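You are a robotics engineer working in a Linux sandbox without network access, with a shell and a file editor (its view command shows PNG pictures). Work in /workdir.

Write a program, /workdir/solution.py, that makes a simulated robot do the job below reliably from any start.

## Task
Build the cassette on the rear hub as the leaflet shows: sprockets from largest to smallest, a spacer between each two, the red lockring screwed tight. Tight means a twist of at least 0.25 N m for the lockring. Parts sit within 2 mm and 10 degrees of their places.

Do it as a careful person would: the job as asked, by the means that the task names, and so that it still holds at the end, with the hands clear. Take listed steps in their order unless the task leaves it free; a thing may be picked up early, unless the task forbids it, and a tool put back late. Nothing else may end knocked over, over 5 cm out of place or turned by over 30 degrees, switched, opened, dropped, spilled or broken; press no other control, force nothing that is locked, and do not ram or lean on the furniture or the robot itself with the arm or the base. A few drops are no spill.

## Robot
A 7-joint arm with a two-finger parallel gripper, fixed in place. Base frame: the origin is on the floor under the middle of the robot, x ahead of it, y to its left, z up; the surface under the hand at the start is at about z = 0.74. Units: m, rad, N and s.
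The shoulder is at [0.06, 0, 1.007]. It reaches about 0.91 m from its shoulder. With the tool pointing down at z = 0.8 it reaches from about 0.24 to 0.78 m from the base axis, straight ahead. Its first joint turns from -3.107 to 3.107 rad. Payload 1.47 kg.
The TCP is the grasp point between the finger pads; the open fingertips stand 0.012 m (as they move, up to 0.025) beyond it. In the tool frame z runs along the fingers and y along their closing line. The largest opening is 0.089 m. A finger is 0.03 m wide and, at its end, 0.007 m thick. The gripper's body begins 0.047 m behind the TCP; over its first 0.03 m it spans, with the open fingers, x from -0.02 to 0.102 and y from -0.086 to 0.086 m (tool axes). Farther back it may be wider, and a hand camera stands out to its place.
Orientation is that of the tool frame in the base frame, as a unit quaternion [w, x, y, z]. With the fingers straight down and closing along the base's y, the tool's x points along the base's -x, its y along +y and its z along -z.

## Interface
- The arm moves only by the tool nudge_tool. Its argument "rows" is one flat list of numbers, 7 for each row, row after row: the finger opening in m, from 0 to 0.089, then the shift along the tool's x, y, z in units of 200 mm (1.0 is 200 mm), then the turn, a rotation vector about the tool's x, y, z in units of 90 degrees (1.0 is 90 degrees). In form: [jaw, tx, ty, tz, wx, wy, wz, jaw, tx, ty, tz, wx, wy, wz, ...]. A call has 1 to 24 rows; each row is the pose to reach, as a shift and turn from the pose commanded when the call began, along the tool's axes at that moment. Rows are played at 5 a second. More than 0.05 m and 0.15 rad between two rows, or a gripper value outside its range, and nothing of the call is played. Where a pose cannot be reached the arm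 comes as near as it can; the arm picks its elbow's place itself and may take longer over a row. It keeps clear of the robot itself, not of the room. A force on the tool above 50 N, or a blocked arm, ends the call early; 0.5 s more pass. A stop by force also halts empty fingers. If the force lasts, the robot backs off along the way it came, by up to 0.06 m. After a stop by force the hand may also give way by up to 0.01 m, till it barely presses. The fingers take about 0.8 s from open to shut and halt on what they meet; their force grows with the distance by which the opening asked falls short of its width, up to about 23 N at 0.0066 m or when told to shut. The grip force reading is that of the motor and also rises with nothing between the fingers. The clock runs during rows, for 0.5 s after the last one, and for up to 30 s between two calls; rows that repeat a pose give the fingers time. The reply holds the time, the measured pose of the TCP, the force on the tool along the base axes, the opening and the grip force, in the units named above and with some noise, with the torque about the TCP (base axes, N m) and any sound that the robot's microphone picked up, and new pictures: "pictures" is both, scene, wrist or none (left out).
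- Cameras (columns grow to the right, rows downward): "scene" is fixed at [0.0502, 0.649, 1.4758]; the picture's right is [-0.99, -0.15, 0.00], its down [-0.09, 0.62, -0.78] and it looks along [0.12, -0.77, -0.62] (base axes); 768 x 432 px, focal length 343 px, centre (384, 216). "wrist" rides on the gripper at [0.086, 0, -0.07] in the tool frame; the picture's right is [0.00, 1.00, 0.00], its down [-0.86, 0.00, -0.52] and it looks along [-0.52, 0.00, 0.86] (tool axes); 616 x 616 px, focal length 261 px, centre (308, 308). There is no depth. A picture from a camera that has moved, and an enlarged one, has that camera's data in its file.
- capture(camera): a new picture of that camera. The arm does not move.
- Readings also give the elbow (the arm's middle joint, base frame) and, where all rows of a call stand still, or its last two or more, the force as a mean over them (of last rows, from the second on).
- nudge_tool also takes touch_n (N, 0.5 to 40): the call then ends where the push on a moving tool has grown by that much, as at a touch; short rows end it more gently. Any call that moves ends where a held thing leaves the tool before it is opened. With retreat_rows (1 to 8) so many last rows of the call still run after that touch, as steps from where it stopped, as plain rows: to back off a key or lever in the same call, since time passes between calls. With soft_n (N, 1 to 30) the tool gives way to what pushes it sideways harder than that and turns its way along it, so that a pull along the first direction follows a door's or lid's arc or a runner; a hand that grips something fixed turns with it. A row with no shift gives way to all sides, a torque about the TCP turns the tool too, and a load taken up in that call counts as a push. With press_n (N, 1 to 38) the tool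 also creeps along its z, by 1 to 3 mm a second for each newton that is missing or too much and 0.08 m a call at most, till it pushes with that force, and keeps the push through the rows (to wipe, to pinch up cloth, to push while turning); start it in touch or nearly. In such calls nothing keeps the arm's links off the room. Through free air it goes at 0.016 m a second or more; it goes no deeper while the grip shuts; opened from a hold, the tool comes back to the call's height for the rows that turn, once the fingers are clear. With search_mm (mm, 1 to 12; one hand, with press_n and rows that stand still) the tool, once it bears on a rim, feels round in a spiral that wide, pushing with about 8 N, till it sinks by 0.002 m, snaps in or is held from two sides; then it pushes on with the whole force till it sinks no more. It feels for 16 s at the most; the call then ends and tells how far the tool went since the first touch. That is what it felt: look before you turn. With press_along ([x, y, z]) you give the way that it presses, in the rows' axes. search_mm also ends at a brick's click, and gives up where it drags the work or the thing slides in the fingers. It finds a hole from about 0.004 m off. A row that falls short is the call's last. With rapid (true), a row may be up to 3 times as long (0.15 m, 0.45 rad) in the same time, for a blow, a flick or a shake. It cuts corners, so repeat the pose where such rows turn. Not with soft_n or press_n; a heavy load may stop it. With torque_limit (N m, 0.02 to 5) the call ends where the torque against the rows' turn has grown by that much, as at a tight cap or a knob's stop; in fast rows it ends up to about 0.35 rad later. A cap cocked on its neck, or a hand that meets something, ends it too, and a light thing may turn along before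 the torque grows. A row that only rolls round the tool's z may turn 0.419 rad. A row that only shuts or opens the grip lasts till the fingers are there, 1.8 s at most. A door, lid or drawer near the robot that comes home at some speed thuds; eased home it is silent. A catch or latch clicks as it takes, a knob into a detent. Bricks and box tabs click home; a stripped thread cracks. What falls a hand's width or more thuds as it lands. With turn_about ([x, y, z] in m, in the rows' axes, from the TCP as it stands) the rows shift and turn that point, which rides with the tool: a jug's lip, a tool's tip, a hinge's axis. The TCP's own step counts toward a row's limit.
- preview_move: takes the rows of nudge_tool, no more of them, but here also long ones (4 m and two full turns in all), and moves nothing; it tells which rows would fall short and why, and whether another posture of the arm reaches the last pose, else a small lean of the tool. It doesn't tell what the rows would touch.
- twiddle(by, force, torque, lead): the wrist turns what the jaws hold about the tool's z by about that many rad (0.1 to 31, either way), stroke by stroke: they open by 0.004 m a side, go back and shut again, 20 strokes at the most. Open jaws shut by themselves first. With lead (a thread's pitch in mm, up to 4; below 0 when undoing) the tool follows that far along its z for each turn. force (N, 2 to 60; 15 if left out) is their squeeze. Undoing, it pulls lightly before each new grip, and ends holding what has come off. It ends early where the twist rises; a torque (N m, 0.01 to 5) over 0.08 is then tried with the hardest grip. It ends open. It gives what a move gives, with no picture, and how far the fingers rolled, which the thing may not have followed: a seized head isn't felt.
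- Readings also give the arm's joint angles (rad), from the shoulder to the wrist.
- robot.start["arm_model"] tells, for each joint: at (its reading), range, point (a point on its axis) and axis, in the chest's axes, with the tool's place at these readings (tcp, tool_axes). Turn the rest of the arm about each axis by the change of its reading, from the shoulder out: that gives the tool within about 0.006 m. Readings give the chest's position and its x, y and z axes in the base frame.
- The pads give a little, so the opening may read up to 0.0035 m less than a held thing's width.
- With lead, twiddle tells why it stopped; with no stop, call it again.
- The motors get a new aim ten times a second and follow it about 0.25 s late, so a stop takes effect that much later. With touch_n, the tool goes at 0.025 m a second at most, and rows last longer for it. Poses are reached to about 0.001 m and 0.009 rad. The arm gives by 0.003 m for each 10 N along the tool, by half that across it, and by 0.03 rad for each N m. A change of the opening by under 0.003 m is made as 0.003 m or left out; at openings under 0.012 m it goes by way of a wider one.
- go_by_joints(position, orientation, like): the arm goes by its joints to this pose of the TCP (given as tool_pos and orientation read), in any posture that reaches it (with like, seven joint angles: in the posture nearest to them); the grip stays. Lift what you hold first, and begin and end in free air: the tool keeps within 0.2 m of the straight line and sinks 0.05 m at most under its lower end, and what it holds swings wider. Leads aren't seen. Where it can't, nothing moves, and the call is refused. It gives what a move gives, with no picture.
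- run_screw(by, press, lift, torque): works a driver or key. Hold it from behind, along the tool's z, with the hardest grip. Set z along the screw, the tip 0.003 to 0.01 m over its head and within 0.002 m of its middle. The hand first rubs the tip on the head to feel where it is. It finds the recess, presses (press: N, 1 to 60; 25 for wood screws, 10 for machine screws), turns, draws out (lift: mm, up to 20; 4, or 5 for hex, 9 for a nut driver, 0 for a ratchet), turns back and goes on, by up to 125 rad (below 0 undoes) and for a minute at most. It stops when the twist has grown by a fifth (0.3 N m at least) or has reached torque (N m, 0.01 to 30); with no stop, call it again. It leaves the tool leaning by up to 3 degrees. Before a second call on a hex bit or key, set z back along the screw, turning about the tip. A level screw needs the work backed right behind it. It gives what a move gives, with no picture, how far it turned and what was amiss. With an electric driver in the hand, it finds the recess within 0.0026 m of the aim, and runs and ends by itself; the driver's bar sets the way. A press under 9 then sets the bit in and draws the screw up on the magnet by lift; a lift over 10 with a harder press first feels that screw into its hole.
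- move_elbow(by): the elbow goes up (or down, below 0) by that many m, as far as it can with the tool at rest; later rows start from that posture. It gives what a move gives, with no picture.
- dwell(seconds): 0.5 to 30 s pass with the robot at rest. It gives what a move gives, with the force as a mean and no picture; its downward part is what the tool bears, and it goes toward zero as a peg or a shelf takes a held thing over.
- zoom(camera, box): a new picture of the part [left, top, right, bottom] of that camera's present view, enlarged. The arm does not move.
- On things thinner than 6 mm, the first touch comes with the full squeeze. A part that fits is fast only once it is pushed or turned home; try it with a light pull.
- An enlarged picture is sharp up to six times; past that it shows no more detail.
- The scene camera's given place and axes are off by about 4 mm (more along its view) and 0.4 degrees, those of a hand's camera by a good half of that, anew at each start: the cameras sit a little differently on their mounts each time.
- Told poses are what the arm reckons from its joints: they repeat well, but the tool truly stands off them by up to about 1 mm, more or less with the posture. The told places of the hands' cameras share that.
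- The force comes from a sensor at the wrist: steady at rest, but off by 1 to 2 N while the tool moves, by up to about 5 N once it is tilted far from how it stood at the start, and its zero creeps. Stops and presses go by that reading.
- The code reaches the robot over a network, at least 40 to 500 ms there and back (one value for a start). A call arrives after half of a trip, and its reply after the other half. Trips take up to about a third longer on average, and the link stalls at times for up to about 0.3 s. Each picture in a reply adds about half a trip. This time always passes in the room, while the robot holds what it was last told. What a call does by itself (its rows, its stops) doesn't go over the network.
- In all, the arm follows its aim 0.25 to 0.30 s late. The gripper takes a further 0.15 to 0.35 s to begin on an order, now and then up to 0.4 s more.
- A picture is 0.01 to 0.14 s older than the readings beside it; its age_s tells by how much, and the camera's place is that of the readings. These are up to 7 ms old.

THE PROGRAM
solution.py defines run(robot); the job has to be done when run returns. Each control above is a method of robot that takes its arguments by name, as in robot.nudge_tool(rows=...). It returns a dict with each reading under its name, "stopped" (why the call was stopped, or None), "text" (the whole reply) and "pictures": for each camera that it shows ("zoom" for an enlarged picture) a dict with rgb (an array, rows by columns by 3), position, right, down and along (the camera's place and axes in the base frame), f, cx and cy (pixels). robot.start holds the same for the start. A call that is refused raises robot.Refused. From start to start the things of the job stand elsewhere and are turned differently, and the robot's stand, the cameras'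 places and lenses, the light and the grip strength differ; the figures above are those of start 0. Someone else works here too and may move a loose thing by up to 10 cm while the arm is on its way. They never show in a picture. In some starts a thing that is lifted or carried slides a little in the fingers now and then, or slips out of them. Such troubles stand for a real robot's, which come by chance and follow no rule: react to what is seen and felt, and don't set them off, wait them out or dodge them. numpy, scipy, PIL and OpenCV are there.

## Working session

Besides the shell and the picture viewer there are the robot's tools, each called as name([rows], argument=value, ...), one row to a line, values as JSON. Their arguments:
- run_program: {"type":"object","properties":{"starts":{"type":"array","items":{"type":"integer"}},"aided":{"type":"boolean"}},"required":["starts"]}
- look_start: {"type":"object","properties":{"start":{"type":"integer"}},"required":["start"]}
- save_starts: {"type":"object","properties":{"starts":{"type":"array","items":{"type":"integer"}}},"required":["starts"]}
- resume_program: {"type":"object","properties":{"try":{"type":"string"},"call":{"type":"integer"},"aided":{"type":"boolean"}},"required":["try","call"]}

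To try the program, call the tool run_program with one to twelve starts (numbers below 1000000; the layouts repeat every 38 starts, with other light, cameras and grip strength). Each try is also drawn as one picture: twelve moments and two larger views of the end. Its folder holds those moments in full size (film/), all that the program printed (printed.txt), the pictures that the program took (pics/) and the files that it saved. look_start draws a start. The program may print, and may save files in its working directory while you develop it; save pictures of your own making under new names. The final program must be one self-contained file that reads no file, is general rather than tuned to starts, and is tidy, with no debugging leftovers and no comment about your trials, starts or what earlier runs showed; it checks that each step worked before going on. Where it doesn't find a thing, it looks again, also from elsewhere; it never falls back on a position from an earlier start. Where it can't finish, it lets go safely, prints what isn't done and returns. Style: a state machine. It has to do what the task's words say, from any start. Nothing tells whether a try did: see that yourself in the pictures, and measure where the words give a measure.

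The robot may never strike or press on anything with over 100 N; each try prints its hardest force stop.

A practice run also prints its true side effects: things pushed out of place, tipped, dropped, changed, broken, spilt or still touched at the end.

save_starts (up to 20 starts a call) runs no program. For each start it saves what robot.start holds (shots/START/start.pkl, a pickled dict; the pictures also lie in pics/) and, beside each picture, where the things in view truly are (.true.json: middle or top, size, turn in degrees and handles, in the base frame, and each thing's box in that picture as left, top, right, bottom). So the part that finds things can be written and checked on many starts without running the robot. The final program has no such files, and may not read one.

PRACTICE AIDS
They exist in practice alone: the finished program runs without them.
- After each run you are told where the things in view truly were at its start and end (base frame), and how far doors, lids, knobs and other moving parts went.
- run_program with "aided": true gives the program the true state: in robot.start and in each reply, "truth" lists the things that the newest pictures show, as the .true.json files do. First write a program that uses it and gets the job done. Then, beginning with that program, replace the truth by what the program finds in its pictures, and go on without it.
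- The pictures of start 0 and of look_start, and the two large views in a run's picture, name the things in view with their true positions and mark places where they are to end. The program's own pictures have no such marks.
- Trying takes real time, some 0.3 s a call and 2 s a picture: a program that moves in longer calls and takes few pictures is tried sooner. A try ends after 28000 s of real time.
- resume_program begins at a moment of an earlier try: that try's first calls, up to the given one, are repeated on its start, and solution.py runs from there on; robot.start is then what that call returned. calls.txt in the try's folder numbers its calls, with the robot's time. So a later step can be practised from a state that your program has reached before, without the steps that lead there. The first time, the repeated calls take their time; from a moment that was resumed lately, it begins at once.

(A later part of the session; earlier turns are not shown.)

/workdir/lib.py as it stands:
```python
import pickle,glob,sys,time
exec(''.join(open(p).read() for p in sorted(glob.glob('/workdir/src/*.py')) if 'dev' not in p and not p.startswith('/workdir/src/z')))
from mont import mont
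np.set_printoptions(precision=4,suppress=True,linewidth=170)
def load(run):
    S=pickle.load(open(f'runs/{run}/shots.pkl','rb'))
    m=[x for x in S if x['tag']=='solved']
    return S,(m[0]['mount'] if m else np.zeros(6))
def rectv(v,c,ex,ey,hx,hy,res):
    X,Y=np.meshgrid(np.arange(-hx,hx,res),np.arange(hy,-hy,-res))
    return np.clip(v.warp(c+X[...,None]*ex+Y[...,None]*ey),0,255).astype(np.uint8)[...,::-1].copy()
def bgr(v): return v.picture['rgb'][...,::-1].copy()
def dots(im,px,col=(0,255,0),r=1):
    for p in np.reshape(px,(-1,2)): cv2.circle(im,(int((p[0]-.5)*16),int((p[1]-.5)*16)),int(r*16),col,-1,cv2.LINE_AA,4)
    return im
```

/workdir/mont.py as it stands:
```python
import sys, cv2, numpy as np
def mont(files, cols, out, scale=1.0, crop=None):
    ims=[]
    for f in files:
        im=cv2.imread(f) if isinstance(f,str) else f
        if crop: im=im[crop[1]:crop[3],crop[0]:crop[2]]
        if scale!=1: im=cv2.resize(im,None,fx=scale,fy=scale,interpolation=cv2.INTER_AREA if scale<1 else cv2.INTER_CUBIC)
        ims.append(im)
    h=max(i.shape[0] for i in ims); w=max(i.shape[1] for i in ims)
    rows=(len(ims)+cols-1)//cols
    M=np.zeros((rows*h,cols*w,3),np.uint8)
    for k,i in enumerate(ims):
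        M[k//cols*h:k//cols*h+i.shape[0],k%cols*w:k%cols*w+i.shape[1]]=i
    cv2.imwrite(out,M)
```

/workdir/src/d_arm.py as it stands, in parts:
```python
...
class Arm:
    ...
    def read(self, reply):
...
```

```bash
cd /workdir; for r in 76 79; do echo "=== $r"; grep -v "lowered\|pushed\|snap\|rack \[" runs/038_start$r/log.txt | tr -s ' ' | cut -c1-150 | awk '!/felt|pressed -?0.000|ring \[|twist/' ; done
```

```text
=== 76
[5] survey [ 0.572 -0.388 0.75 ] [0.64 0.06 0.75] 5 1
[17] hub [ 0.6603 -0.1993 0.8524] 9.9945 [ 0.0002 -0.0011 0.0007 -0.0013 0.0007 0.0032] 0.0 6
[17] == part 28
[21] sprocket [0.71 0.0194 0.8067] [0.0001 0.0037 0.0002] -2.5315 0.4555
[21] grip [ 0.0419 0.0141 -0.999 ] 108.5931 0.0327
[52] == part spacer
[54] grip [ 0. 0. -1.] -126.0 0.026
[59] held 0.0412 0.042
[64] !DROP 1.3332 [ 0.6141 -0.2704 0.9757]
[64] TROUBLE carry_flat it slipped out of the fingers (test) [ 0.6141 -0.2704 0.9757] 129.2
[72] pressed -0.0036 0.0078
[78] pressed -0.0036 0.0078
[82] !true [([0.661, -0.279, 0.742], 180)]
[86] !glimpse spacer [ 0.6502 -0.3478 0.7559] 0.4002
[92] !close spacer [ 0.6482 -0.3472 0.7591] 0.3466 0.6743
[92] grip [ 0.0033 -0.0051 -1. ] -126.0007 0.0286
[97] held 0.0412 0.042
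[122] pressed 0.0 0.0114
[123] == part 24
[127] sprocket [0.6703 0.1378 0.7987] [-0.005 0.0032 0.0003] -2.8155 0.4245
[127] grip [ 0.0465 0.0158 -0.9988] 108.7073 0.0175
[136] !DROP 0.9809 [0.6669 0.1362 1.0268]
[136] TROUBLE pick_standing it slipped out of the fingers (test) [0.6669 0.1362 1.0268] 301.8
[137] == part 24
[141] sprocket [0.6618 0.1283 0.7975] [-0.0094 -0.0063 -0.0009] -9.8718 0.0677
[143] !true [([0.642, 0.128, 0.804], 125)]
[147] !glimpse 24 [0.6421 0.1278 0.8037] 0.2821
[151] !close 24 [0.6419 0.1281 0.8051] 55.1998 0.4608
[151] grip [-0. 0. -1.] 108.6844 0.0287
[183] pressed 0.0148 0.028
[190] pressed -0.0 0.0132
[196] == part spacer
[200] !true [([0.661, -0.279, 0.742], 180)]
[204] !glimpse spacer [ 0.6567 -0.0435 0.7516] 0.2704
[208] !close spacer [ 0.6292 -0.0547 0.7581] 14.4044 0.1687
[212] !glimpse spacer [ 0.5463 -0.3652 0.7563] 0.316
[216] !close spacer [ 0.5427 -0.3645 0.7596] 1.046 0.7085
[216] grip [-0.0157 0.0093 -0.9998] -125.9982 0.0327
[221] held 0.0412 0.042
[225] !DROP 0.578 [ 0.5431 -0.3649 0.9021]
[225] TROUBLE pick_lying it slipped out of the fingers (test) [ 0.5431 -0.3649 0.9021] 507.9
[228] == part spacer
[230] grip [ 0. 0. -1.] -126.0 0.0327
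[235] held 0.0416 0.042
[256] pressed 0.0 0.0168
[262] == part 21
[266] sprocket [0.622 0.1216 0.7929] [-0.0027 0.0022 0.0005] -4.89 0.3475
[266] grip [ 0.0808 0.0271 -0.9964] 108.5615 0.0305
[276] !DROP 1.0026 [0.616 0.1187 1.0296]
[276] TROUBLE carry_edgewise it slipped out of the fingers (test) [0.616 0.1187 1.0296] 632.4
[282] pressed -0.0054 0.0132
[287] pressed -0.0055 0.0131
[291] !true [([0.594, 0.112, 0.791], 137)]
[295] !glimpse 21 [0.5945 0.1125 0.7916] 0.4484
[299] !close 21 [0.5941 0.1123 0.7914] 42.6116 0.5225
[299] grip [-0. 0. -1.] 108.9703 0.0315
[307] TROUBLE pick_standing the fingers did not close on it [0.6256 0.1234 0.8503] 709.3
[310] == part 21
[314] sprocket [0.6317 0.1069 0.7923] [ 0.0031 -0.0126 -0.0001] 5.6055 0.068
[316] !true [([0.594, 0.112, 0.791], 137)]
[320] !glimpse 21 [0.5944 0.1124 0.7918] 0.4623
[324] !close 21 [0.5942 0.1122 0.7914] 42.6638 0.4895
[324] grip [-0.0169 0.0495 -0.9986] 108.8203 0.0314
[332] TROUBLE pick_standing the fingers did not close on it [0.6263 0.1208 0.8497] 762.7
[335] == part 21
[339] sprocket [0.6277 0.12 0.7926] [-0.001 0.0005 0.0002] 4.6457 0.077
[341] !true [([0.594, 0.112, 0.791], 137)]
[345] !glimpse 21 [0.5943 0.1123 0.7915] 0.4592
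[349] !close 21 [0.5941 0.1123 0.791 ] 42.6045 0.4963
[349] grip [-0.0169 0.0495 -0.9986] 108.8176 0.031
[357] TROUBLE pick_standing the fingers did not close on it [0.6268 0.1205 0.8494] 815.9
[360] == part 21
[364] sprocket [0.6278 0.12 0.7927] [-0.0008 0.0006 0.0003] 4.3458 0.0792
[366] !true [([0.594, 0.112, 0.791], 137)]
[370] !glimpse 21 [0.5942 0.1124 0.7912] 0.4679
[374] !close 21 [0.594 0.1123 0.7909] 42.4012 0.4778
[374] grip [ 0.0168 -0.0496 -0.9986] 108.7612 0.0312
[382] TROUBLE pick_standing the fingers did not close on it [0.6249 0.1255 0.8498] 869.3
[383] !true [([0.594, 0.112, 0.791], 137)]
[383] !SKIP 21
[386] == part spacer
[388] grip [ 0. 0. -1.] -126.0 0.0327
[393] held 0.0412 0.042
[415] == part 18
[419] sprocket [0.663 0.0036 0.7873] [-0.0043 0.0031 0.0009] -2.7222 0.4268
[419] grip [ 0.045 0.0153 -0.9989] 108.763 0.0217
[447] == part spacer
[449] grip [ 0. 0. -1.] -126.0 0.0327
[454] held 0.0412 0.042
[475] == part 16
[477] sprocket [ 0.6175 -0.0119 0.7828] [-0.0032 0.0027 0.0005] 0.1387 0.4565
[477] grip [-0.0023 -0.0008 -1. ] 108.8134 0.0684
[505] == part spacer
[507] !true []
[511] !glimpse spacer [ 0.7044 -0.0279 0.7506] 0.2469
[517] !close spacer [ 0.7342 -0.0189 0.757 ] 51.9263 0.1559
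[521] !glimpse spacer [ 0.6567 -0.2789 0.7583] 0.3782
[527] !close spacer [ 0.6607 -0.2787 0.7424] 0.2883 0.4731
[527] grip [ 0.0463 0.4071 -0.9122] -95.9018 0.0062
[532] !floor 0.0039
[534] held 0.0416 0.042
[535] TROUBLE pick_lying it slipped out of the fingers [ 0.6597 -0.2793 0.7767] 1228.8
[538] == part spacer
[540] !true []
[544] !glimpse spacer [ 0.6581 -0.2736 0.773 ] 0.3365
[550] !close spacer [ 0.6637 -0.2752 0.7422] 0.4505 0.4411
[550] !tight grip 0.0025
[552] TROUBLE pick_lying the hand met something [ 0.6633 -0.2767 0.8735] 1264.7
[555] == part spacer
[557] !true []
[561] !glimpse spacer [ 0.6559 -0.0458 0.7537] 0.2625
[565] !close spacer [ 0.6272 -0.0563 0.7536] 27.9398 0.172
[565] !glimpse spacer [ 0.5988 -0.3369 0.8793] 0.2601
[569] !close spacer [ 0.5837 -0.3869 0.8792] 88.4343 0.2892
[569] grip [ 0.275 -0.9608 -0.0358] -163.9509 0.0145
[573] TROUBLE pick_lying the fingers did not close on it [ 0.5827 -0.3667 0.8799] 1312.4
[576] == part spacer
[578] !true []
[584] !glimpse spacer [ 0.6644 -0.2755 0.7416] 0.5237
[590] !close spacer [ 0.6638 -0.2751 0.742 ] 0.5439 0.4662
[590] !tight grip 0.0018
[592] TROUBLE pick_lying the hand met something [ 0.6635 -0.2756 0.8734] 1352.2
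[595] == part spacer
[597] !true []
[601] !glimpse spacer [ 0.6283 -0.059 0.7544] 0.2565
[605] !close spacer [ 0.6294 -0.0565 0.7557] 16.4334 0.1809
[605] !glimpse spacer [ 0.595 -0.3363 0.8783] 0.2547
[609] !close spacer [ 0.583 -0.3857 0.8811] 87.0243 0.2758
[609] grip [ 0.2345 -0.9705 -0.0559] -166.303 0.0131
[613] TROUBLE pick_lying the fingers did not close on it [ 0.5803 -0.3668 0.882 ] 1400.0
[614] !true []
[614] !SKIP spacer
[617] == part 14
[621] sprocket [0.5757 0.106 0.7779] [-0.0064 0.0017 -0.0004] -5.2777 0.2793
[623] !true [([0.575, 0.106, 0.779], 95)]
[629] !glimpse 14 [ 0.5642 -0.4731 0.7663] 0.1299
[635] !close 14 [ 0.5537 -0.466 0.7724] 86.7521 0.1443
[639] !glimpse 14 [ 0.6833 -0.1885 0.7704] 0.1408
[645] !close 14 [ 0.7015 -0.1906 0.7826] 86.162 0.0927
[649] !glimpse 14 [0.6087 0.091 0.7777] 0.1285
[653] !close 14 [0.5803 0.1001 0.7939] 60.6839 0.096
[657] !glimpse 14 [ 0.2402 -0.1277 0.7901] 0.1002
[661] !glimpse 14 [ 0.6343 -0.1803 0.7792] 0.1398
[665] !close 14 [ 0.674 -0.179 0.7781] 69.4161 0.0855
[669] !glimpse 14 [0.5741 0.1059 0.7807] 0.172
[673] !close 14 [0.586 0.0842 0.7761] 71.5289 0.0957
[673] TROUBLE search it is not in sight [0.5005 0.0494 1.0126] 1511.5
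[674] !true [([0.575, 0.106, 0.779], 95)]
[674] !SKIP 14
[675] == part lockring
[677] grip [ 0. 0. -1.] -126.0 0.0351
[682] held 0.0408 0.042
[701] pressed 0.0107 0.0473
[706] twiddle None 13.998 [0.0005 0. 0.0551]
[742] lockring top 0.0162
[747] TROUBLE loosen_lockring it went on askew [ 0.6602 -0.1993 0.9106] 1778.2
[753] pressed 0.0086 0.0452
[757] pressed 0.0088 0.0454
[793] lockring top 0.0161
[798] TROUBLE loosen_lockring it went on askew [ 0.66 -0.1998 0.91 ] 1946.1
[804] pressed 0.0087 0.0453
[808] pressed 0.0087 0.0453
[844] lockring top 0.0161
[849] TROUBLE loosen_lockring it went on askew [ 0.6597 -0.2 0.9097] 2112.9
[855] pressed 0.0086 0.0452
[859] pressed 0.0087 0.0453
[895] lockring top 0.0161
[900] TROUBLE loosen_lockring it went on askew [ 0.6604 -0.1994 0.9096] 2282.0
[906] pressed 0.0086 0.0452
[910] pressed 0.0087 0.0453
[946] lockring top 0.0163
[951] TROUBLE loosen_lockring it went on askew [ 0.6606 -0.1993 0.9092] 2450.6
[952] !true [([0.66, -0.2, 0.893], 0)]
[952] !SKIP lockring
=== 79
[5] survey [ 0.604 -0.362 0.75 ] [0.572 0.17 0.75 ] 5 1
[17] hub [ 0.6109 -0.0996 0.8521] 10.0602 [ 0.0012 -0.0018 0.0037 -0.0011 0.0019 0.0012] 0.0 6
[17] == part 28
[21] sprocket [0.6255 0.1138 0.8076] [-0.0018 0.0048 0.001 ] -2.8052 0.4604
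[21] grip [ 0.0486 0.0058 -0.9988] 96.8197 0.0315
[31] !DROP 1.4427 [0.5708 0.0423 0.9741]
[31] TROUBLE carry_edgewise it slipped out of the fingers (test) [0.5708 0.0423 0.9741] 63.6
[39] pressed -0.0072 0.0006
[45] pressed -0.0066 0.0012
[49] !true [([0.518, -0.099, 0.745], 4)]
[53] !glimpse 28 [ 0.5197 -0.0987 0.7453] 0.2598
[57] !close 28 [ 0.5197 -0.099 0.7444] 4.2599 0.7223
[57] grip [ 0.1022 0.0155 -0.9946] -143.7479 0.0081
[61] !floor 0.0057
[63] TROUBLE pick_lying the fingers did not close on it [ 0.5377 -0.1253 0.7716] 153.8
[66] == part 28
[70] sprocket [0.6099 0.1198 0.8067] [-0.0174 0.0108 0.0002] -8.1629 0.0637
[72] !true [([0.525, -0.108, 0.745], 4)]
[76] !glimpse 28 [ 0.5255 -0.108 0.7448] 0.6642
[80] !close 28 [ 0.5259 -0.1079 0.7448] 4.3606 0.7145
[80] grip [ 0.076 -0.0012 -0.9971] -158.8848 0.0154
[85] held 0.0521 0.0515
[98] pressed 0.0388 0.0466
[127] pressed 0.0346 0.0424
[156] pressed 0.0343 0.0421
[185] pressed 0.0346 0.0424
[214] pressed 0.0342 0.042
[243] pressed 0.034 0.0418
[272] pressed 0.0346 0.0424
[294] TROUBLE press_home it does not go home [ 0.5587 -0.0363 0.9549] 785.9
[300] pressed 0.0364 0.0442
[335] pressed 0.0 0.0078
[336] == part spacer
[338] grip [ 0. 0. -1.] -84.0 0.0327
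[343] held 0.0413 0.042
[348] !DROP 1.3944 [ 0.6343 -0.2089 0.9781]
[348] TROUBLE carry_flat it slipped out of the fingers (test) [ 0.6343 -0.2089 0.9781] 928.6
[356] pressed -0.0037 0.0077
[362] pressed -0.0038 0.0076
[366] !true [([0.627, -0.203, 0.742], 0)]
[370] !glimpse spacer [ 0.624 -0.2039 0.7671] 0.3913
[374] !close spacer [ 0.6283 -0.203 0.7407] 0.1108 0.5918
[374] grip [-0.0095 0.1053 -0.9944] -83.9906 0.0139
[378] !floor 0.0047
[380] held 0.0416 0.042
[407] == part 24
[411] sprocket [0.6114 0.2383 0.7988] [-0.0028 0.005 0.0004] -3.0357 0.4373
[411] grip [ 0.0526 0.0062 -0.9986] 96.7633 0.0188
[440] == part spacer
[442] grip [ 0. 0. -1.] -84.0 0.0327
[447] held 0.0416 0.042
[469] == part 21
[471] sprocket [0.5625 0.2323 0.7927] [-0.003 0.0041 0.0003] -2.652 0.3822
[471] grip [ 0.0459 0.0055 -0.9989] 96.8724 0.0319
[499] == part spacer
[501] grip [ 0. 0. -1.] -84.0 0.0327
[506] held 0.0413 0.042
[511] !DROP 1.0165 [ 0.6415 -0.352 0.975 ]
[511] TROUBLE carry_flat it slipped out of the fingers (test) [ 0.6415 -0.352 0.975 ] 1389.4
[518] pressed -0.0033 0.0189
[523] pressed -0.0034 0.0188
[527] !true [([0.616, -0.36, 0.756], 162)]
[533] !glimpse spacer [ 0.6169 -0.3608 0.7562] 0.5771
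[539] !close spacer [ 0.6168 -0.3606 0.7566] 21.3028 0.6231
[539] grip [ 0.3604 0.0455 -0.9317] -174.1814 0.0235
[543] !floor 0.0034
[545] held 0.0424 0.042
[566] pressed 0.0 0.0222
[572] == part 18
[576] sprocket [0.5817 0.1087 0.7871] [0.0031 0.0048 0.0007] 4.6674 0.4324
[576] grip [-0.0808 -0.0098 -0.9967] 96.9502 0.0339
[585] !DROP 0.908 [0.587 0.1103 1.0138]
[585] TROUBLE pick_standing it slipped out of the fingers (test) [0.587 0.1103 1.0138] 1594.6
[586] == part 18
[590] sprocket [0.5614 0.0958 0.7871] [-0.0171 -0.0081 0.0007] 0.4091 0.0782
[592] !true [([0.698, 0.122, 0.741], 0)]
[596] !glimpse 18 [0.6993 0.1219 0.7413] 0.7345
[602] !close 18 [0.6992 0.1217 0.7413] 0.799 0.6445
[602] grip [ 0.0121 -0.0068 -0.9999] -76.0056 0.0076
[606] !floor 0.0118
[606] TROUBLE pick_lying the fingers met something [0.6988 0.1217 0.7604] 1647.5
[609] == part 18
[613] sprocket [0.5614 0.0923 0.7867] [-0.0171 -0.0116 0.0003] 4.7772 0.0846
[615] !true [([0.698, 0.122, 0.741], 0)]
[619] !glimpse 18 [0.6996 0.1217 0.7406] 0.7305
[625] !close 18 [0.6991 0.1216 0.7417] 0.3197 0.6627
[625] grip [ 0.0042 -0.0037 -1. ] -84.0009 0.0083
[629] !floor 0.0104
[631] TROUBLE pick_lying the fingers did not close on it [0.7 0.1221 0.7658] 1710.2
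[634] == part 18
[638] sprocket [0.5873 0.0969 0.7866] [ 0.0088 -0.0069 0.0003] 8.2468 0.0814
[640] !true [([0.73, 0.126, 0.741], 0)]
[644] !glimpse 18 [0.7314 0.1257 0.7411] 0.5677
[650] !close 18 [0.7311 0.1255 0.7414] 0.5431 0.6156
[650] grip [ 0.0093 -0.002 -1. ] -84.0015 0.0078
[654] !floor 0.0095
[656] TROUBLE pick_lying the fingers did not close on it [0.732 0.1261 0.7656] 1773.2
[659] == part 18
[663] sprocket [0.5602 0.0924 0.7857] [-0.0183 -0.0115 -0.0007] 2.9799 0.0828
[665] !true [([0.759, 0.129, 0.741], 0)]
[669] !glimpse 18 [0.7598 0.1295 0.7422] 0.4421
[673] !close 18 [0.7597 0.1292 0.74 ] 0.2633 0.7232
[673] grip [ 0.0046 0.0003 -1. ] -91.9999 0.0067
[676] TROUBLE pick_lying the hand met something [0.7596 0.1291 0.7798] 1824.8
[677] !true [([0.759, 0.129, 0.741], 0)]
[677] !SKIP 18
[680] == part spacer
[682] grip [ 0. 0. -1.] -84.0 0.0327
[687] held 0.0413 0.042
[709] == part 16
[713] sprocket [0.5289 0.1024 0.7832] [-0.0009 0.0037 0.0008] -0.1268 0.4274
[713] grip [ 0.0022 0.0003 -1. ] 96.7378 0.0687
[723] !DROP 1.641 [0.5416 0.019 0.9894]
[723] TROUBLE carry_edgewise it slipped out of the fingers (test) [0.5416 0.019 0.9894] 1947.9
[730] pressed -0.007 0.0206
[735] pressed -0.007 0.0206
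[739] !true [([0.537, 0.098, 0.763], 158)]
[743] !glimpse 16 [0.5382 0.099 0.7619] 0.4528
[747] !close 16 [0.5384 0.0984 0.7629] 21.3967 0.6507
[747] grip [-0.3622 -0.0433 -0.9311] 5.8741 0.0236
[752] TROUBLE pick_lying the fingers did not close on it [0.5466 0.102 0.7841] 2025.2
[755] == part 16
[759] sprocket [0.5229 0.0912 0.782 ] [-0.0029 0.0045 -0.0003] 8.9332 0.1527
[761] !true [([0.532, 0.091, 0.763], 158)]
[765] !glimpse 16 [0.5327 0.0905 0.7623] 0.6047
[769] !close 16 [0.533 0.0905 0.7625] 21.3826 0.6032
[769] grip [-0.4576 -0.0462 -0.888 ] 6.064 0.022
[774] TROUBLE pick_lying the fingers did not close on it [0.5428 0.0911 0.7841] 2081.3
[777] == part 16
[781] sprocket [0.5195 0.0979 0.7819] [-0.0023 0.0072 -0.0004] 3.3287 0.1526
[783] !true [([0.528, 0.1, 0.763], 157)]
[787] !glimpse 16 [0.5287 0.0999 0.7618] 0.6263
[791] !close 16 [0.5288 0.0999 0.7627] 22.2501 0.5742
[791] grip [-0.4702 -0.0542 -0.8809] 5.8346 0.0175
[796] TROUBLE pick_lying the fingers did not close on it [0.537 0.1024 0.7834] 2136.7
[799] == part 16
[803] sprocket [0.5132 0.0911 0.7809] [-0.0046 0.0084 -0.0014] 14.5752 0.1685
[805] !true [([0.521, 0.091, 0.764], 162)]
[809] !glimpse 16 [0.5219 0.0904 0.7622] 0.619
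[813] !close 16 [0.5219 0.0907 0.7626] 17.6065 0.6128
[813] grip [-0.2004 -0.018 -0.9796] 6.0366 0.0156
[818] held 0.0691 0.0707
[858] == part spacer
[860] grip [ 0. 0. -1.] -84.0 0.0327
[865] held 0.0413 0.042
[886] == part 14
[890] sprocket [0.5038 0.2129 0.7791] [-0.0009 0.0019 0.0008] -0.1051 0.3767
[890] grip [ 0.0018 0.0002 -1. ] 95.6393 0.079
[899] !DROP 0.2875 [0.5033 0.2128 0.9009]
[899] TROUBLE pick_standing it slipped out of the fingers (test) [0.5033 0.2128 0.9009] 2404.4
[902] == part 14
[906] sprocket [0.5054 0.2134 0.7787] [0.0006 0.0023 0.0004] 2.0043 0.4097
[906] grip [-0.0348 -0.0036 -0.9994] 95.9101 0.0778
[939] == part lockring
[941] grip [ 0.0109 -0.104 -0.9945] -84.0 0.0349
[946] held 0.0413 0.042
[951] !DROP 1.2055 [ 0.6637 -0.366 0.9837]
[951] TROUBLE carry_flat it slipped out of the fingers (test) [ 0.6637 -0.366 0.9837] 2540.4
[958] pressed -0.009 0.033
[963] pressed -0.0089 0.0331
[967] !true []
[977] TROUBLE pick_lying the hand cannot get at it [ 0.516 -0.1669 1.0128] 2599.0
[978] == part lockring
[980] !true []
[1002] TROUBLE pick_lying the hand cannot get at it [ 0.5167 -0.1607 1.0128] 2656.7
[1003] == part lockring
[1005] !true []
[1013] TROUBLE pick_lying the hand cannot get at it [ 0.5165 -0.1592 1.0129] 2680.3
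[1014] == part lockring
[1016] !true []
[1038] TROUBLE pick_lying the hand cannot get at it [ 0.5209 -0.1564 1.0131] 2739.1
[1039] !true []
[1039] !SKIP lockring
```

```bash
cd /workdir && grep -n "" runs/038_start79/log.txt | sed -n 24,60p | cut -c1-120; tail -32 runs/038_start79/log.txt | cut -c1-140; sed -n '83,98p;603,607p;626,632p;651,657p;675,677p' runs/038_start79/trace.txt | cut -c1-260
python3 - <<'E'
exec(open('lib.py').read())
S,_=load('038_start79')
ims=[cv2.resize(s['pic']['rgb'][...,::-1],(460,460)) for s in S if s['tag']=='not home'][2:10]
ims+=[cv2.resize(s['pic']['rgb'][...,::-1],(460,460)) for s in S if 'pic' in s and s.get('call') in (55,57,598,745)]
mont(ims,4,'v/m1.png')
E
```

```text
24:[80] !close 28 [ 0.5259 -0.1079  0.7448] 4.3606 0.7145
25:[80] grip [ 0.076  -0.0012 -0.9971] -158.8848 0.0154
26:[85] held 0.0521 0.0515
27:[90] lowered 0.0488 0.0475
28:[91] lowered 0.0478 0.006
29:[98] pressed 0.0388 0.0466
30:[99] snap not home
31:[103] pushed 0.0067
32:[108] pushed 0.0063
33:[113] pushed 0.0053
34:[118] pushed 0.0053
35:[127] pressed 0.0346 0.0424
36:[128] snap not home
37:[132] pushed 0.0054
38:[137] pushed 0.005
39:[142] pushed 0.0069
40:[147] pushed 0.0056
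41:[156] pressed 0.0343 0.0421
42:[157] snap not home
43:[161] pushed 0.0062
44:[166] pushed 0.0045
45:[171] pushed 0.0055
46:[176] pushed 0.0064
47:[185] pressed 0.0346 0.0424
48:[186] snap not home
49:[190] pushed 0.0069
50:[195] pushed 0.0053
51:[200] pushed 0.0051
52:[205] pushed 0.0067
53:[214] pressed 0.0342 0.042
54:[215] snap not home
55:[219] pushed 0.0048
56:[224] pushed 0.0054
57:[229] pushed 0.0122
58:[234] pushed 0.0131
59:[243] pressed 0.034 0.0418
60:[244] snap not home
[959] snap not home
[963] pressed -0.0089 0.0331
[964] snap not home
[967] !true []
[973] !glimpse lockring [ 0.607  -0.1493  0.7607] 0.1441
[977] !close lockring [ 0.6225 -0.1379  0.7652] 67.3281 0.2452
[977] TROUBLE pick_lying the hand cannot get at it [ 0.516  -0.1669  1.0128] 2599.0
[978] == part lockring
[980] !true []
[984] !glimpse lockring [ 0.7656 -0.1236  0.7586] 0.1895
[988] !close lockring [ 0.7696 -0.1371  0.7851] 68.334 0.196
[988] !glimpse lockring [ 0.5946 -0.1573  0.8931] 0.1789
[992] !close lockring [ 0.5883 -0.1791  0.8938] 49.1384 0.2037
[998] !glimpse lockring [ 0.6071 -0.1419  0.7803] 0.1373
[1002] !close lockring [ 0.6238 -0.1438  0.7625] 69.3991 0.2639
[1002] TROUBLE pick_lying the hand cannot get at it [ 0.5167 -0.1607  1.0128] 2656.7
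[1003] == part lockring
[1005] !true []
[1009] !glimpse lockring [ 0.6069 -0.14    0.7756] 0.1842
[1013] !close lockring [ 0.6231 -0.1389  0.7792] 72.1498 0.2659
[1013] TROUBLE pick_lying the hand cannot get at it [ 0.5165 -0.1592  1.0129] 2680.3
[1014] == part lockring
[1016] !true []
[1020] !glimpse lockring [ 0.7629 -0.1263  0.7646] 0.1707
[1024] !close lockring [ 0.7741 -0.1277  0.7856] 66.0893 0.1827
[1024] !glimpse lockring [ 0.6003 -0.165   0.879 ] 0.1988
[1028] !close lockring [ 0.6    -0.1873  0.8834] 64.2333 0.1941
[1034] !glimpse lockring [ 0.6113 -0.1365  0.7776] 0.1499
[1038] !close lockring [ 0.6214 -0.1429  0.7746] 72.1399 0.27
[1038] TROUBLE pick_lying the hand cannot get at it [ 0.5209 -0.1564  1.0131] 2739.1
[1039] !true []
[1039] !SKIP lockring
83 nudge_tool {'touch_n': 3.0} (16, [60.5, 5.6, 2.2, 78.5, 0.0, 0.0, 0.0]) -> 205.8 [0.5345, -0.1392, 0.7878] F [0.5, -0.2, -0.8] T [0.04, 0.06, 0.01] w 0.0608 J   
84 nudge_tool {'touch_n': 3.0} (13, [60.5, -0.0, -0.0, 25.0, 0.0, 0.0, 0.0]) -> 209.6 [0.5361, -0.1396, 0.7634] F [0.4, -0.3, -0.6] T [0.05, 0.04, 0.01] w 0.0608 J   
85 nudge_tool {} (3, [0.0, 0.0, 0.0, 0.0, 0.0, 0.0, 0.0]) -> 212.4 [0.5362, -0.139, 0.7641] F [-1.79, 0.9, 1.59] T [0.11, 0.2, 0.02] w 0.0521 J   
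86 nudge_tool {} (7, [0.0, 0.0, 0.0, -25.0, 0.0, 0.0, 0.0]) -> 214.8 [0.5354, -0.1392, 0.7883] F [0.24, -0.36, -2.23] T [0.02, 0.0, 0.01] w 0.0521 J   
87 nudge_tool {} (10, [0.0, -13.2, -5.3, -186.4, 0.0, 0.0, 0.0]) -> 217.9 [0.5343, -0.139, 0.9749] F [0.08, -0.26, -1.95] T [-0.01, 0.01, 0.0] w 0.0516 J   
88 go_by_joints {}  -> 222.8 [0.5869, -0.0651, 0.9754] F [0.1, -0.2, -1.9] T [0.07, 0.03, 0.01] w 0.0516 J [-0.136, 0.199, 0.016, 1.772, -0.005, 1.173, -0.738]  
89 nudge_tool {} (3, [0.0, 0.0, 0.0, 39.5, 0.0, 0.0, 0.0]) -> 224.5 [0.5866, -0.0654, 0.9355] F [0.27, -0.17, -2.74] T [0.08, 0.05, 0.0] w 0.0516 J   
90 nudge_tool {'touch_n': 2.0} (18, [0.0, 0.0, 0.0, 17.5, 0.0, 0.0, 0.0]) -> 229.2 [0.5867, -0.0654, 0.9192] F [-0.1, -0.3, -0.7] T [0.03, 0.05, 0.01] w 0.0516 J  stopped in row 18: the force on the tool changed by as much as was asked; the commanded pose now 
91 nudge_tool {'touch_n': 2.5} (22, [0.0, 0.0, 0.0, 21.9, 0.0, 0.0, 0.0]) -> 231.2 [0.5863, -0.0654, 0.9181] F [0.1, -0.4, -0.2] T [0.06, 0.02, 0.01] w 0.0516 J  stopped in row 5: the force on the tool changed by as much as was asked; the commanded pose now li
92 nudge_tool {} (3, [56.6, 0.0, 0.0, 0.0, 0.0, 0.0, 0.0]) -> 233.1 [0.5863, -0.0654, 0.9182] F [0.05, -0.22, -0.58] T [0.05, 0.03, 0.0] w 0.0567 J   
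93 nudge_tool {} (3, [56.6, -0.0, -0.0, -19.0, 0.0, 0.0, 0.0]) -> 234.8 [0.586, -0.065, 0.937] F [0.25, -0.33, -0.57] T [0.08, 0.03, 0.01] w 0.0567 J   
94 nudge_tool {} (4, [46.0, -0.0, -0.0, -37.9, 0.0, 0.0, 0.0]) -> 236.6 [0.5861, -0.0651, 0.9754] F [0.28, -0.33, -0.57] T [0.05, 0.04, 0.0] w 0.0456 J   
95 go_by_joints {}  -> 239.4 [0.6107, -0.0996, 0.9752] F [0.2, -0.2, -0.6] T [0.04, 0.02, 0.0] w 0.0456 J [-0.14, 0.295, -0.047, 1.642, 0.016, 1.203, 0.688]  
96 nudge_tool {} (3, [46.0, 0.0, 0.0, 39.7, 0.0, 0.0, 0.0]) -> 241.1 [0.6105, -0.0988, 0.9354] F [0.2, -0.24, -0.78] T [0.08, 0.04, 0.0] w 0.0456 J   
97 nudge_tool {'touch_n': 3.0} (22, [46.0, 0.3, 0.1, 26.0, 0.0, 0.0, 0.0]) -> 244.9 [0.6106, -0.1002, 0.9219] F [-0.1, -0.2, 0.9] T [0.04, 0.05, 0.01] w 0.0456 J  stopped in row 14: the force on the tool changed by as much as was asked; the commanded pose now 
98 nudge_tool {} (3, [46.0, 0.0, -0.0, -13.4, 0.0, 0.0, 0.0]) -> 246.6 [0.6103, -0.0995, 0.9351] F [0.24, -0.21, -0.42] T [0.05, 0.06, 0.0] w 0.0456 J   
603 go_by_joints {}  -> 1634.0 [0.699, 0.1225, 0.9759] F [-0.1, -0.8, -0.9] T [0.1, -0.05, -0.01] w 0.024 J [0.195, 0.66, -0.002, 1.089, -0.009, 1.381, 1.522]  
604 nudge_tool {'touch_n': 3.0} (22, [88.7, -1.0, 1.1, 108.7, 0.0, 0.0, 0.0]) -> 1639.4 [0.6989, 0.122, 0.8663] F [-0.4, -0.6, -1.1] T [0.06, -0.08, -0.01] w 0.0883 J   
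605 nudge_tool {'touch_n': 3.0} (18, [88.7, -0.9, 0.9, 89.0, 0.0, 0.0, 0.0]) -> 1644.0 [0.6988, 0.1215, 0.7774] F [-0.3, -0.7, -1.0] T [0.09, -0.06, -0.02] w 0.0883 J   
606 nudge_tool {'touch_n': 3.0} (13, [88.7, -0.0, 0.0, 25.0, 0.0, 0.0, 0.0]) -> 1647.5 [0.6988, 0.1217, 0.7604] F [-0.6, -0.8, -0.2] T [0.09, -0.01, -0.01] w 0.0888 J  stopped in row 12: the force on the tool changed by as much as was asked; the commanded pose
607 nudge_tool {} (3, [89.0, 0.0, 0.0, 0.0, 0.0, 0.0, 0.0]) -> 1649.2 [0.6989, 0.1217, 0.7605] F [-0.63, -0.78, -0.49] T [0.08, -0.06, -0.01] w 0.0888 J   
626 go_by_joints {}  -> 1692.4 [0.6993, 0.1214, 0.9757] F [-0.9, -0.6, -1.1] T [0.08, -0.16, -0.03] w 0.024 J [0.204, 0.67, -0.028, 1.07, 0.017, 1.398, 1.648]  
627 nudge_tool {'touch_n': 3.0} (22, [88.7, -0.4, 0.4, 108.6, 0.0, 0.0, 0.0]) -> 1697.9 [0.6987, 0.1215, 0.8662] F [-0.5, -0.6, -0.9] T [0.09, -0.11, 0.01] w 0.0883 J   
628 nudge_tool {'touch_n': 3.0} (18, [88.7, -0.4, 0.3, 88.8, 0.0, 0.0, 0.0]) -> 1702.6 [0.6989, 0.1219, 0.7783] F [-0.5, -0.5, -0.8] T [0.07, -0.1, -0.02] w 0.0883 J   
629 nudge_tool {'touch_n': 3.0} (13, [88.7, -0.0, 0.0, 25.0, 0.0, 0.0, 0.0]) -> 1706.1 [0.6995, 0.1217, 0.7593] F [-0.7, -0.6, -1.1] T [0.08, -0.12, -0.01] w 0.0883 J  stopped in row 12: the force on the tool changed by as much as was asked; the commanded pose
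630 nudge_tool {} (1, [88.7, 0.0, -0.0, -2.7, 0.0, 0.0, 0.0]) -> 1707.4 [0.6994, 0.1219, 0.7616] F [-0.5, -0.5, -1.1] T [0.07, -0.1, -0.01] w 0.0883 J   
631 nudge_tool {} (3, [0.0, 0.0, 0.0, 0.0, 0.0, 0.0, 0.0]) -> 1710.2 [0.7, 0.1221, 0.7658] F [-1.76, -0.69, 2.7] T [0.14, -0.05, 0.01] w 0.0 J   
632 nudge_tool {} (3, [10.0, 0.0, 0.0, 0.0, 0.0, 0.0, 0.0]) -> 1712.2 [0.7003, 0.1219, 0.7664] F [-0.46, -0.6, -0.16] T [0.07, -0.09, -0.02] w 0.01 J   
651 go_by_joints {}  -> 1755.3 [0.7312, 0.1255, 0.9759] F [-1.0, -0.6, -1.0] T [0.09, -0.17, -0.01] w 0.024 J [0.192, 0.904, -0.019, 0.674, 0.012, 1.559, 1.649]  
652 nudge_tool {'touch_n': 3.0} (22, [88.7, -0.3, 1.0, 108.7, 0.0, 0.0, 0.0]) -> 1760.7 [0.7308, 0.1255, 0.8662] F [-0.7, -0.6, -1.0] T [0.08, -0.12, 0.0] w 0.088 J   
653 nudge_tool {'touch_n': 3.0} (18, [88.7, -0.3, 0.8, 88.9, 0.0, 0.0, 0.0]) -> 1765.4 [0.7308, 0.1254, 0.7776] F [-0.7, -0.8, -1.0] T [0.11, -0.11, -0.01] w 0.088 J   
654 nudge_tool {'touch_n': 3.0} (13, [88.7, 0.0, 0.0, 25.0, 0.0, 0.0, 0.0]) -> 1769.1 [0.7311, 0.1255, 0.7581] F [-0.8, -0.9, -1.1] T [0.13, -0.14, 0.0] w 0.0883 J  stopped in row 13: the force on the tool changed by as much as was asked; the commanded pose no
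655 nudge_tool {} (1, [88.7, -0.0, 0.0, -2.7, 0.0, 0.0, 0.0]) -> 1770.3 [0.7309, 0.1259, 0.761] F [-0.9, -1.0, -1.2] T [0.14, -0.15, -0.01] w 0.088 J   
656 nudge_tool {} (3, [0.0, 0.0, 0.0, 0.0, 0.0, 0.0, 0.0]) -> 1773.2 [0.732, 0.1261, 0.7656] F [-2.95, -0.88, 3.92] T [0.15, -0.09, 0.02] w 0.0 J   
657 nudge_tool {} (3, [10.0, 0.0, 0.0, 0.0, 0.0, 0.0, 0.0]) -> 1775.9 [0.7323, 0.1259, 0.7666] F [-0.99, -0.92, 0.55] T [0.14, -0.12, -0.01] w 0.01 J   
675 nudge_tool {'touch_n': 3.0} (22, [88.7, 2.5, 11.7, 108.8, -3.2, 0.7, -0.0]) -> 1819.9 [0.7597, 0.1292, 0.8657] F [-0.8, -1.2, -1.2] T [0.18, -0.14, -0.01] w 0.0883 J   
676 nudge_tool {'touch_n': 3.0} (18, [88.7, 1.0, 4.5, 89.5, -2.6, 0.6, -0.0]) -> 1824.8 [0.7596, 0.1291, 0.7798] F [-1.0, -1.1, -1.2] T [0.17, -0.17, -0.01] w 0.0883 J  stopped in row 18: the force on the tool changed by as much as was asked; the commanded pos
677 capture {'camera': 'scene'}  -> None None F None T None w None J   
```

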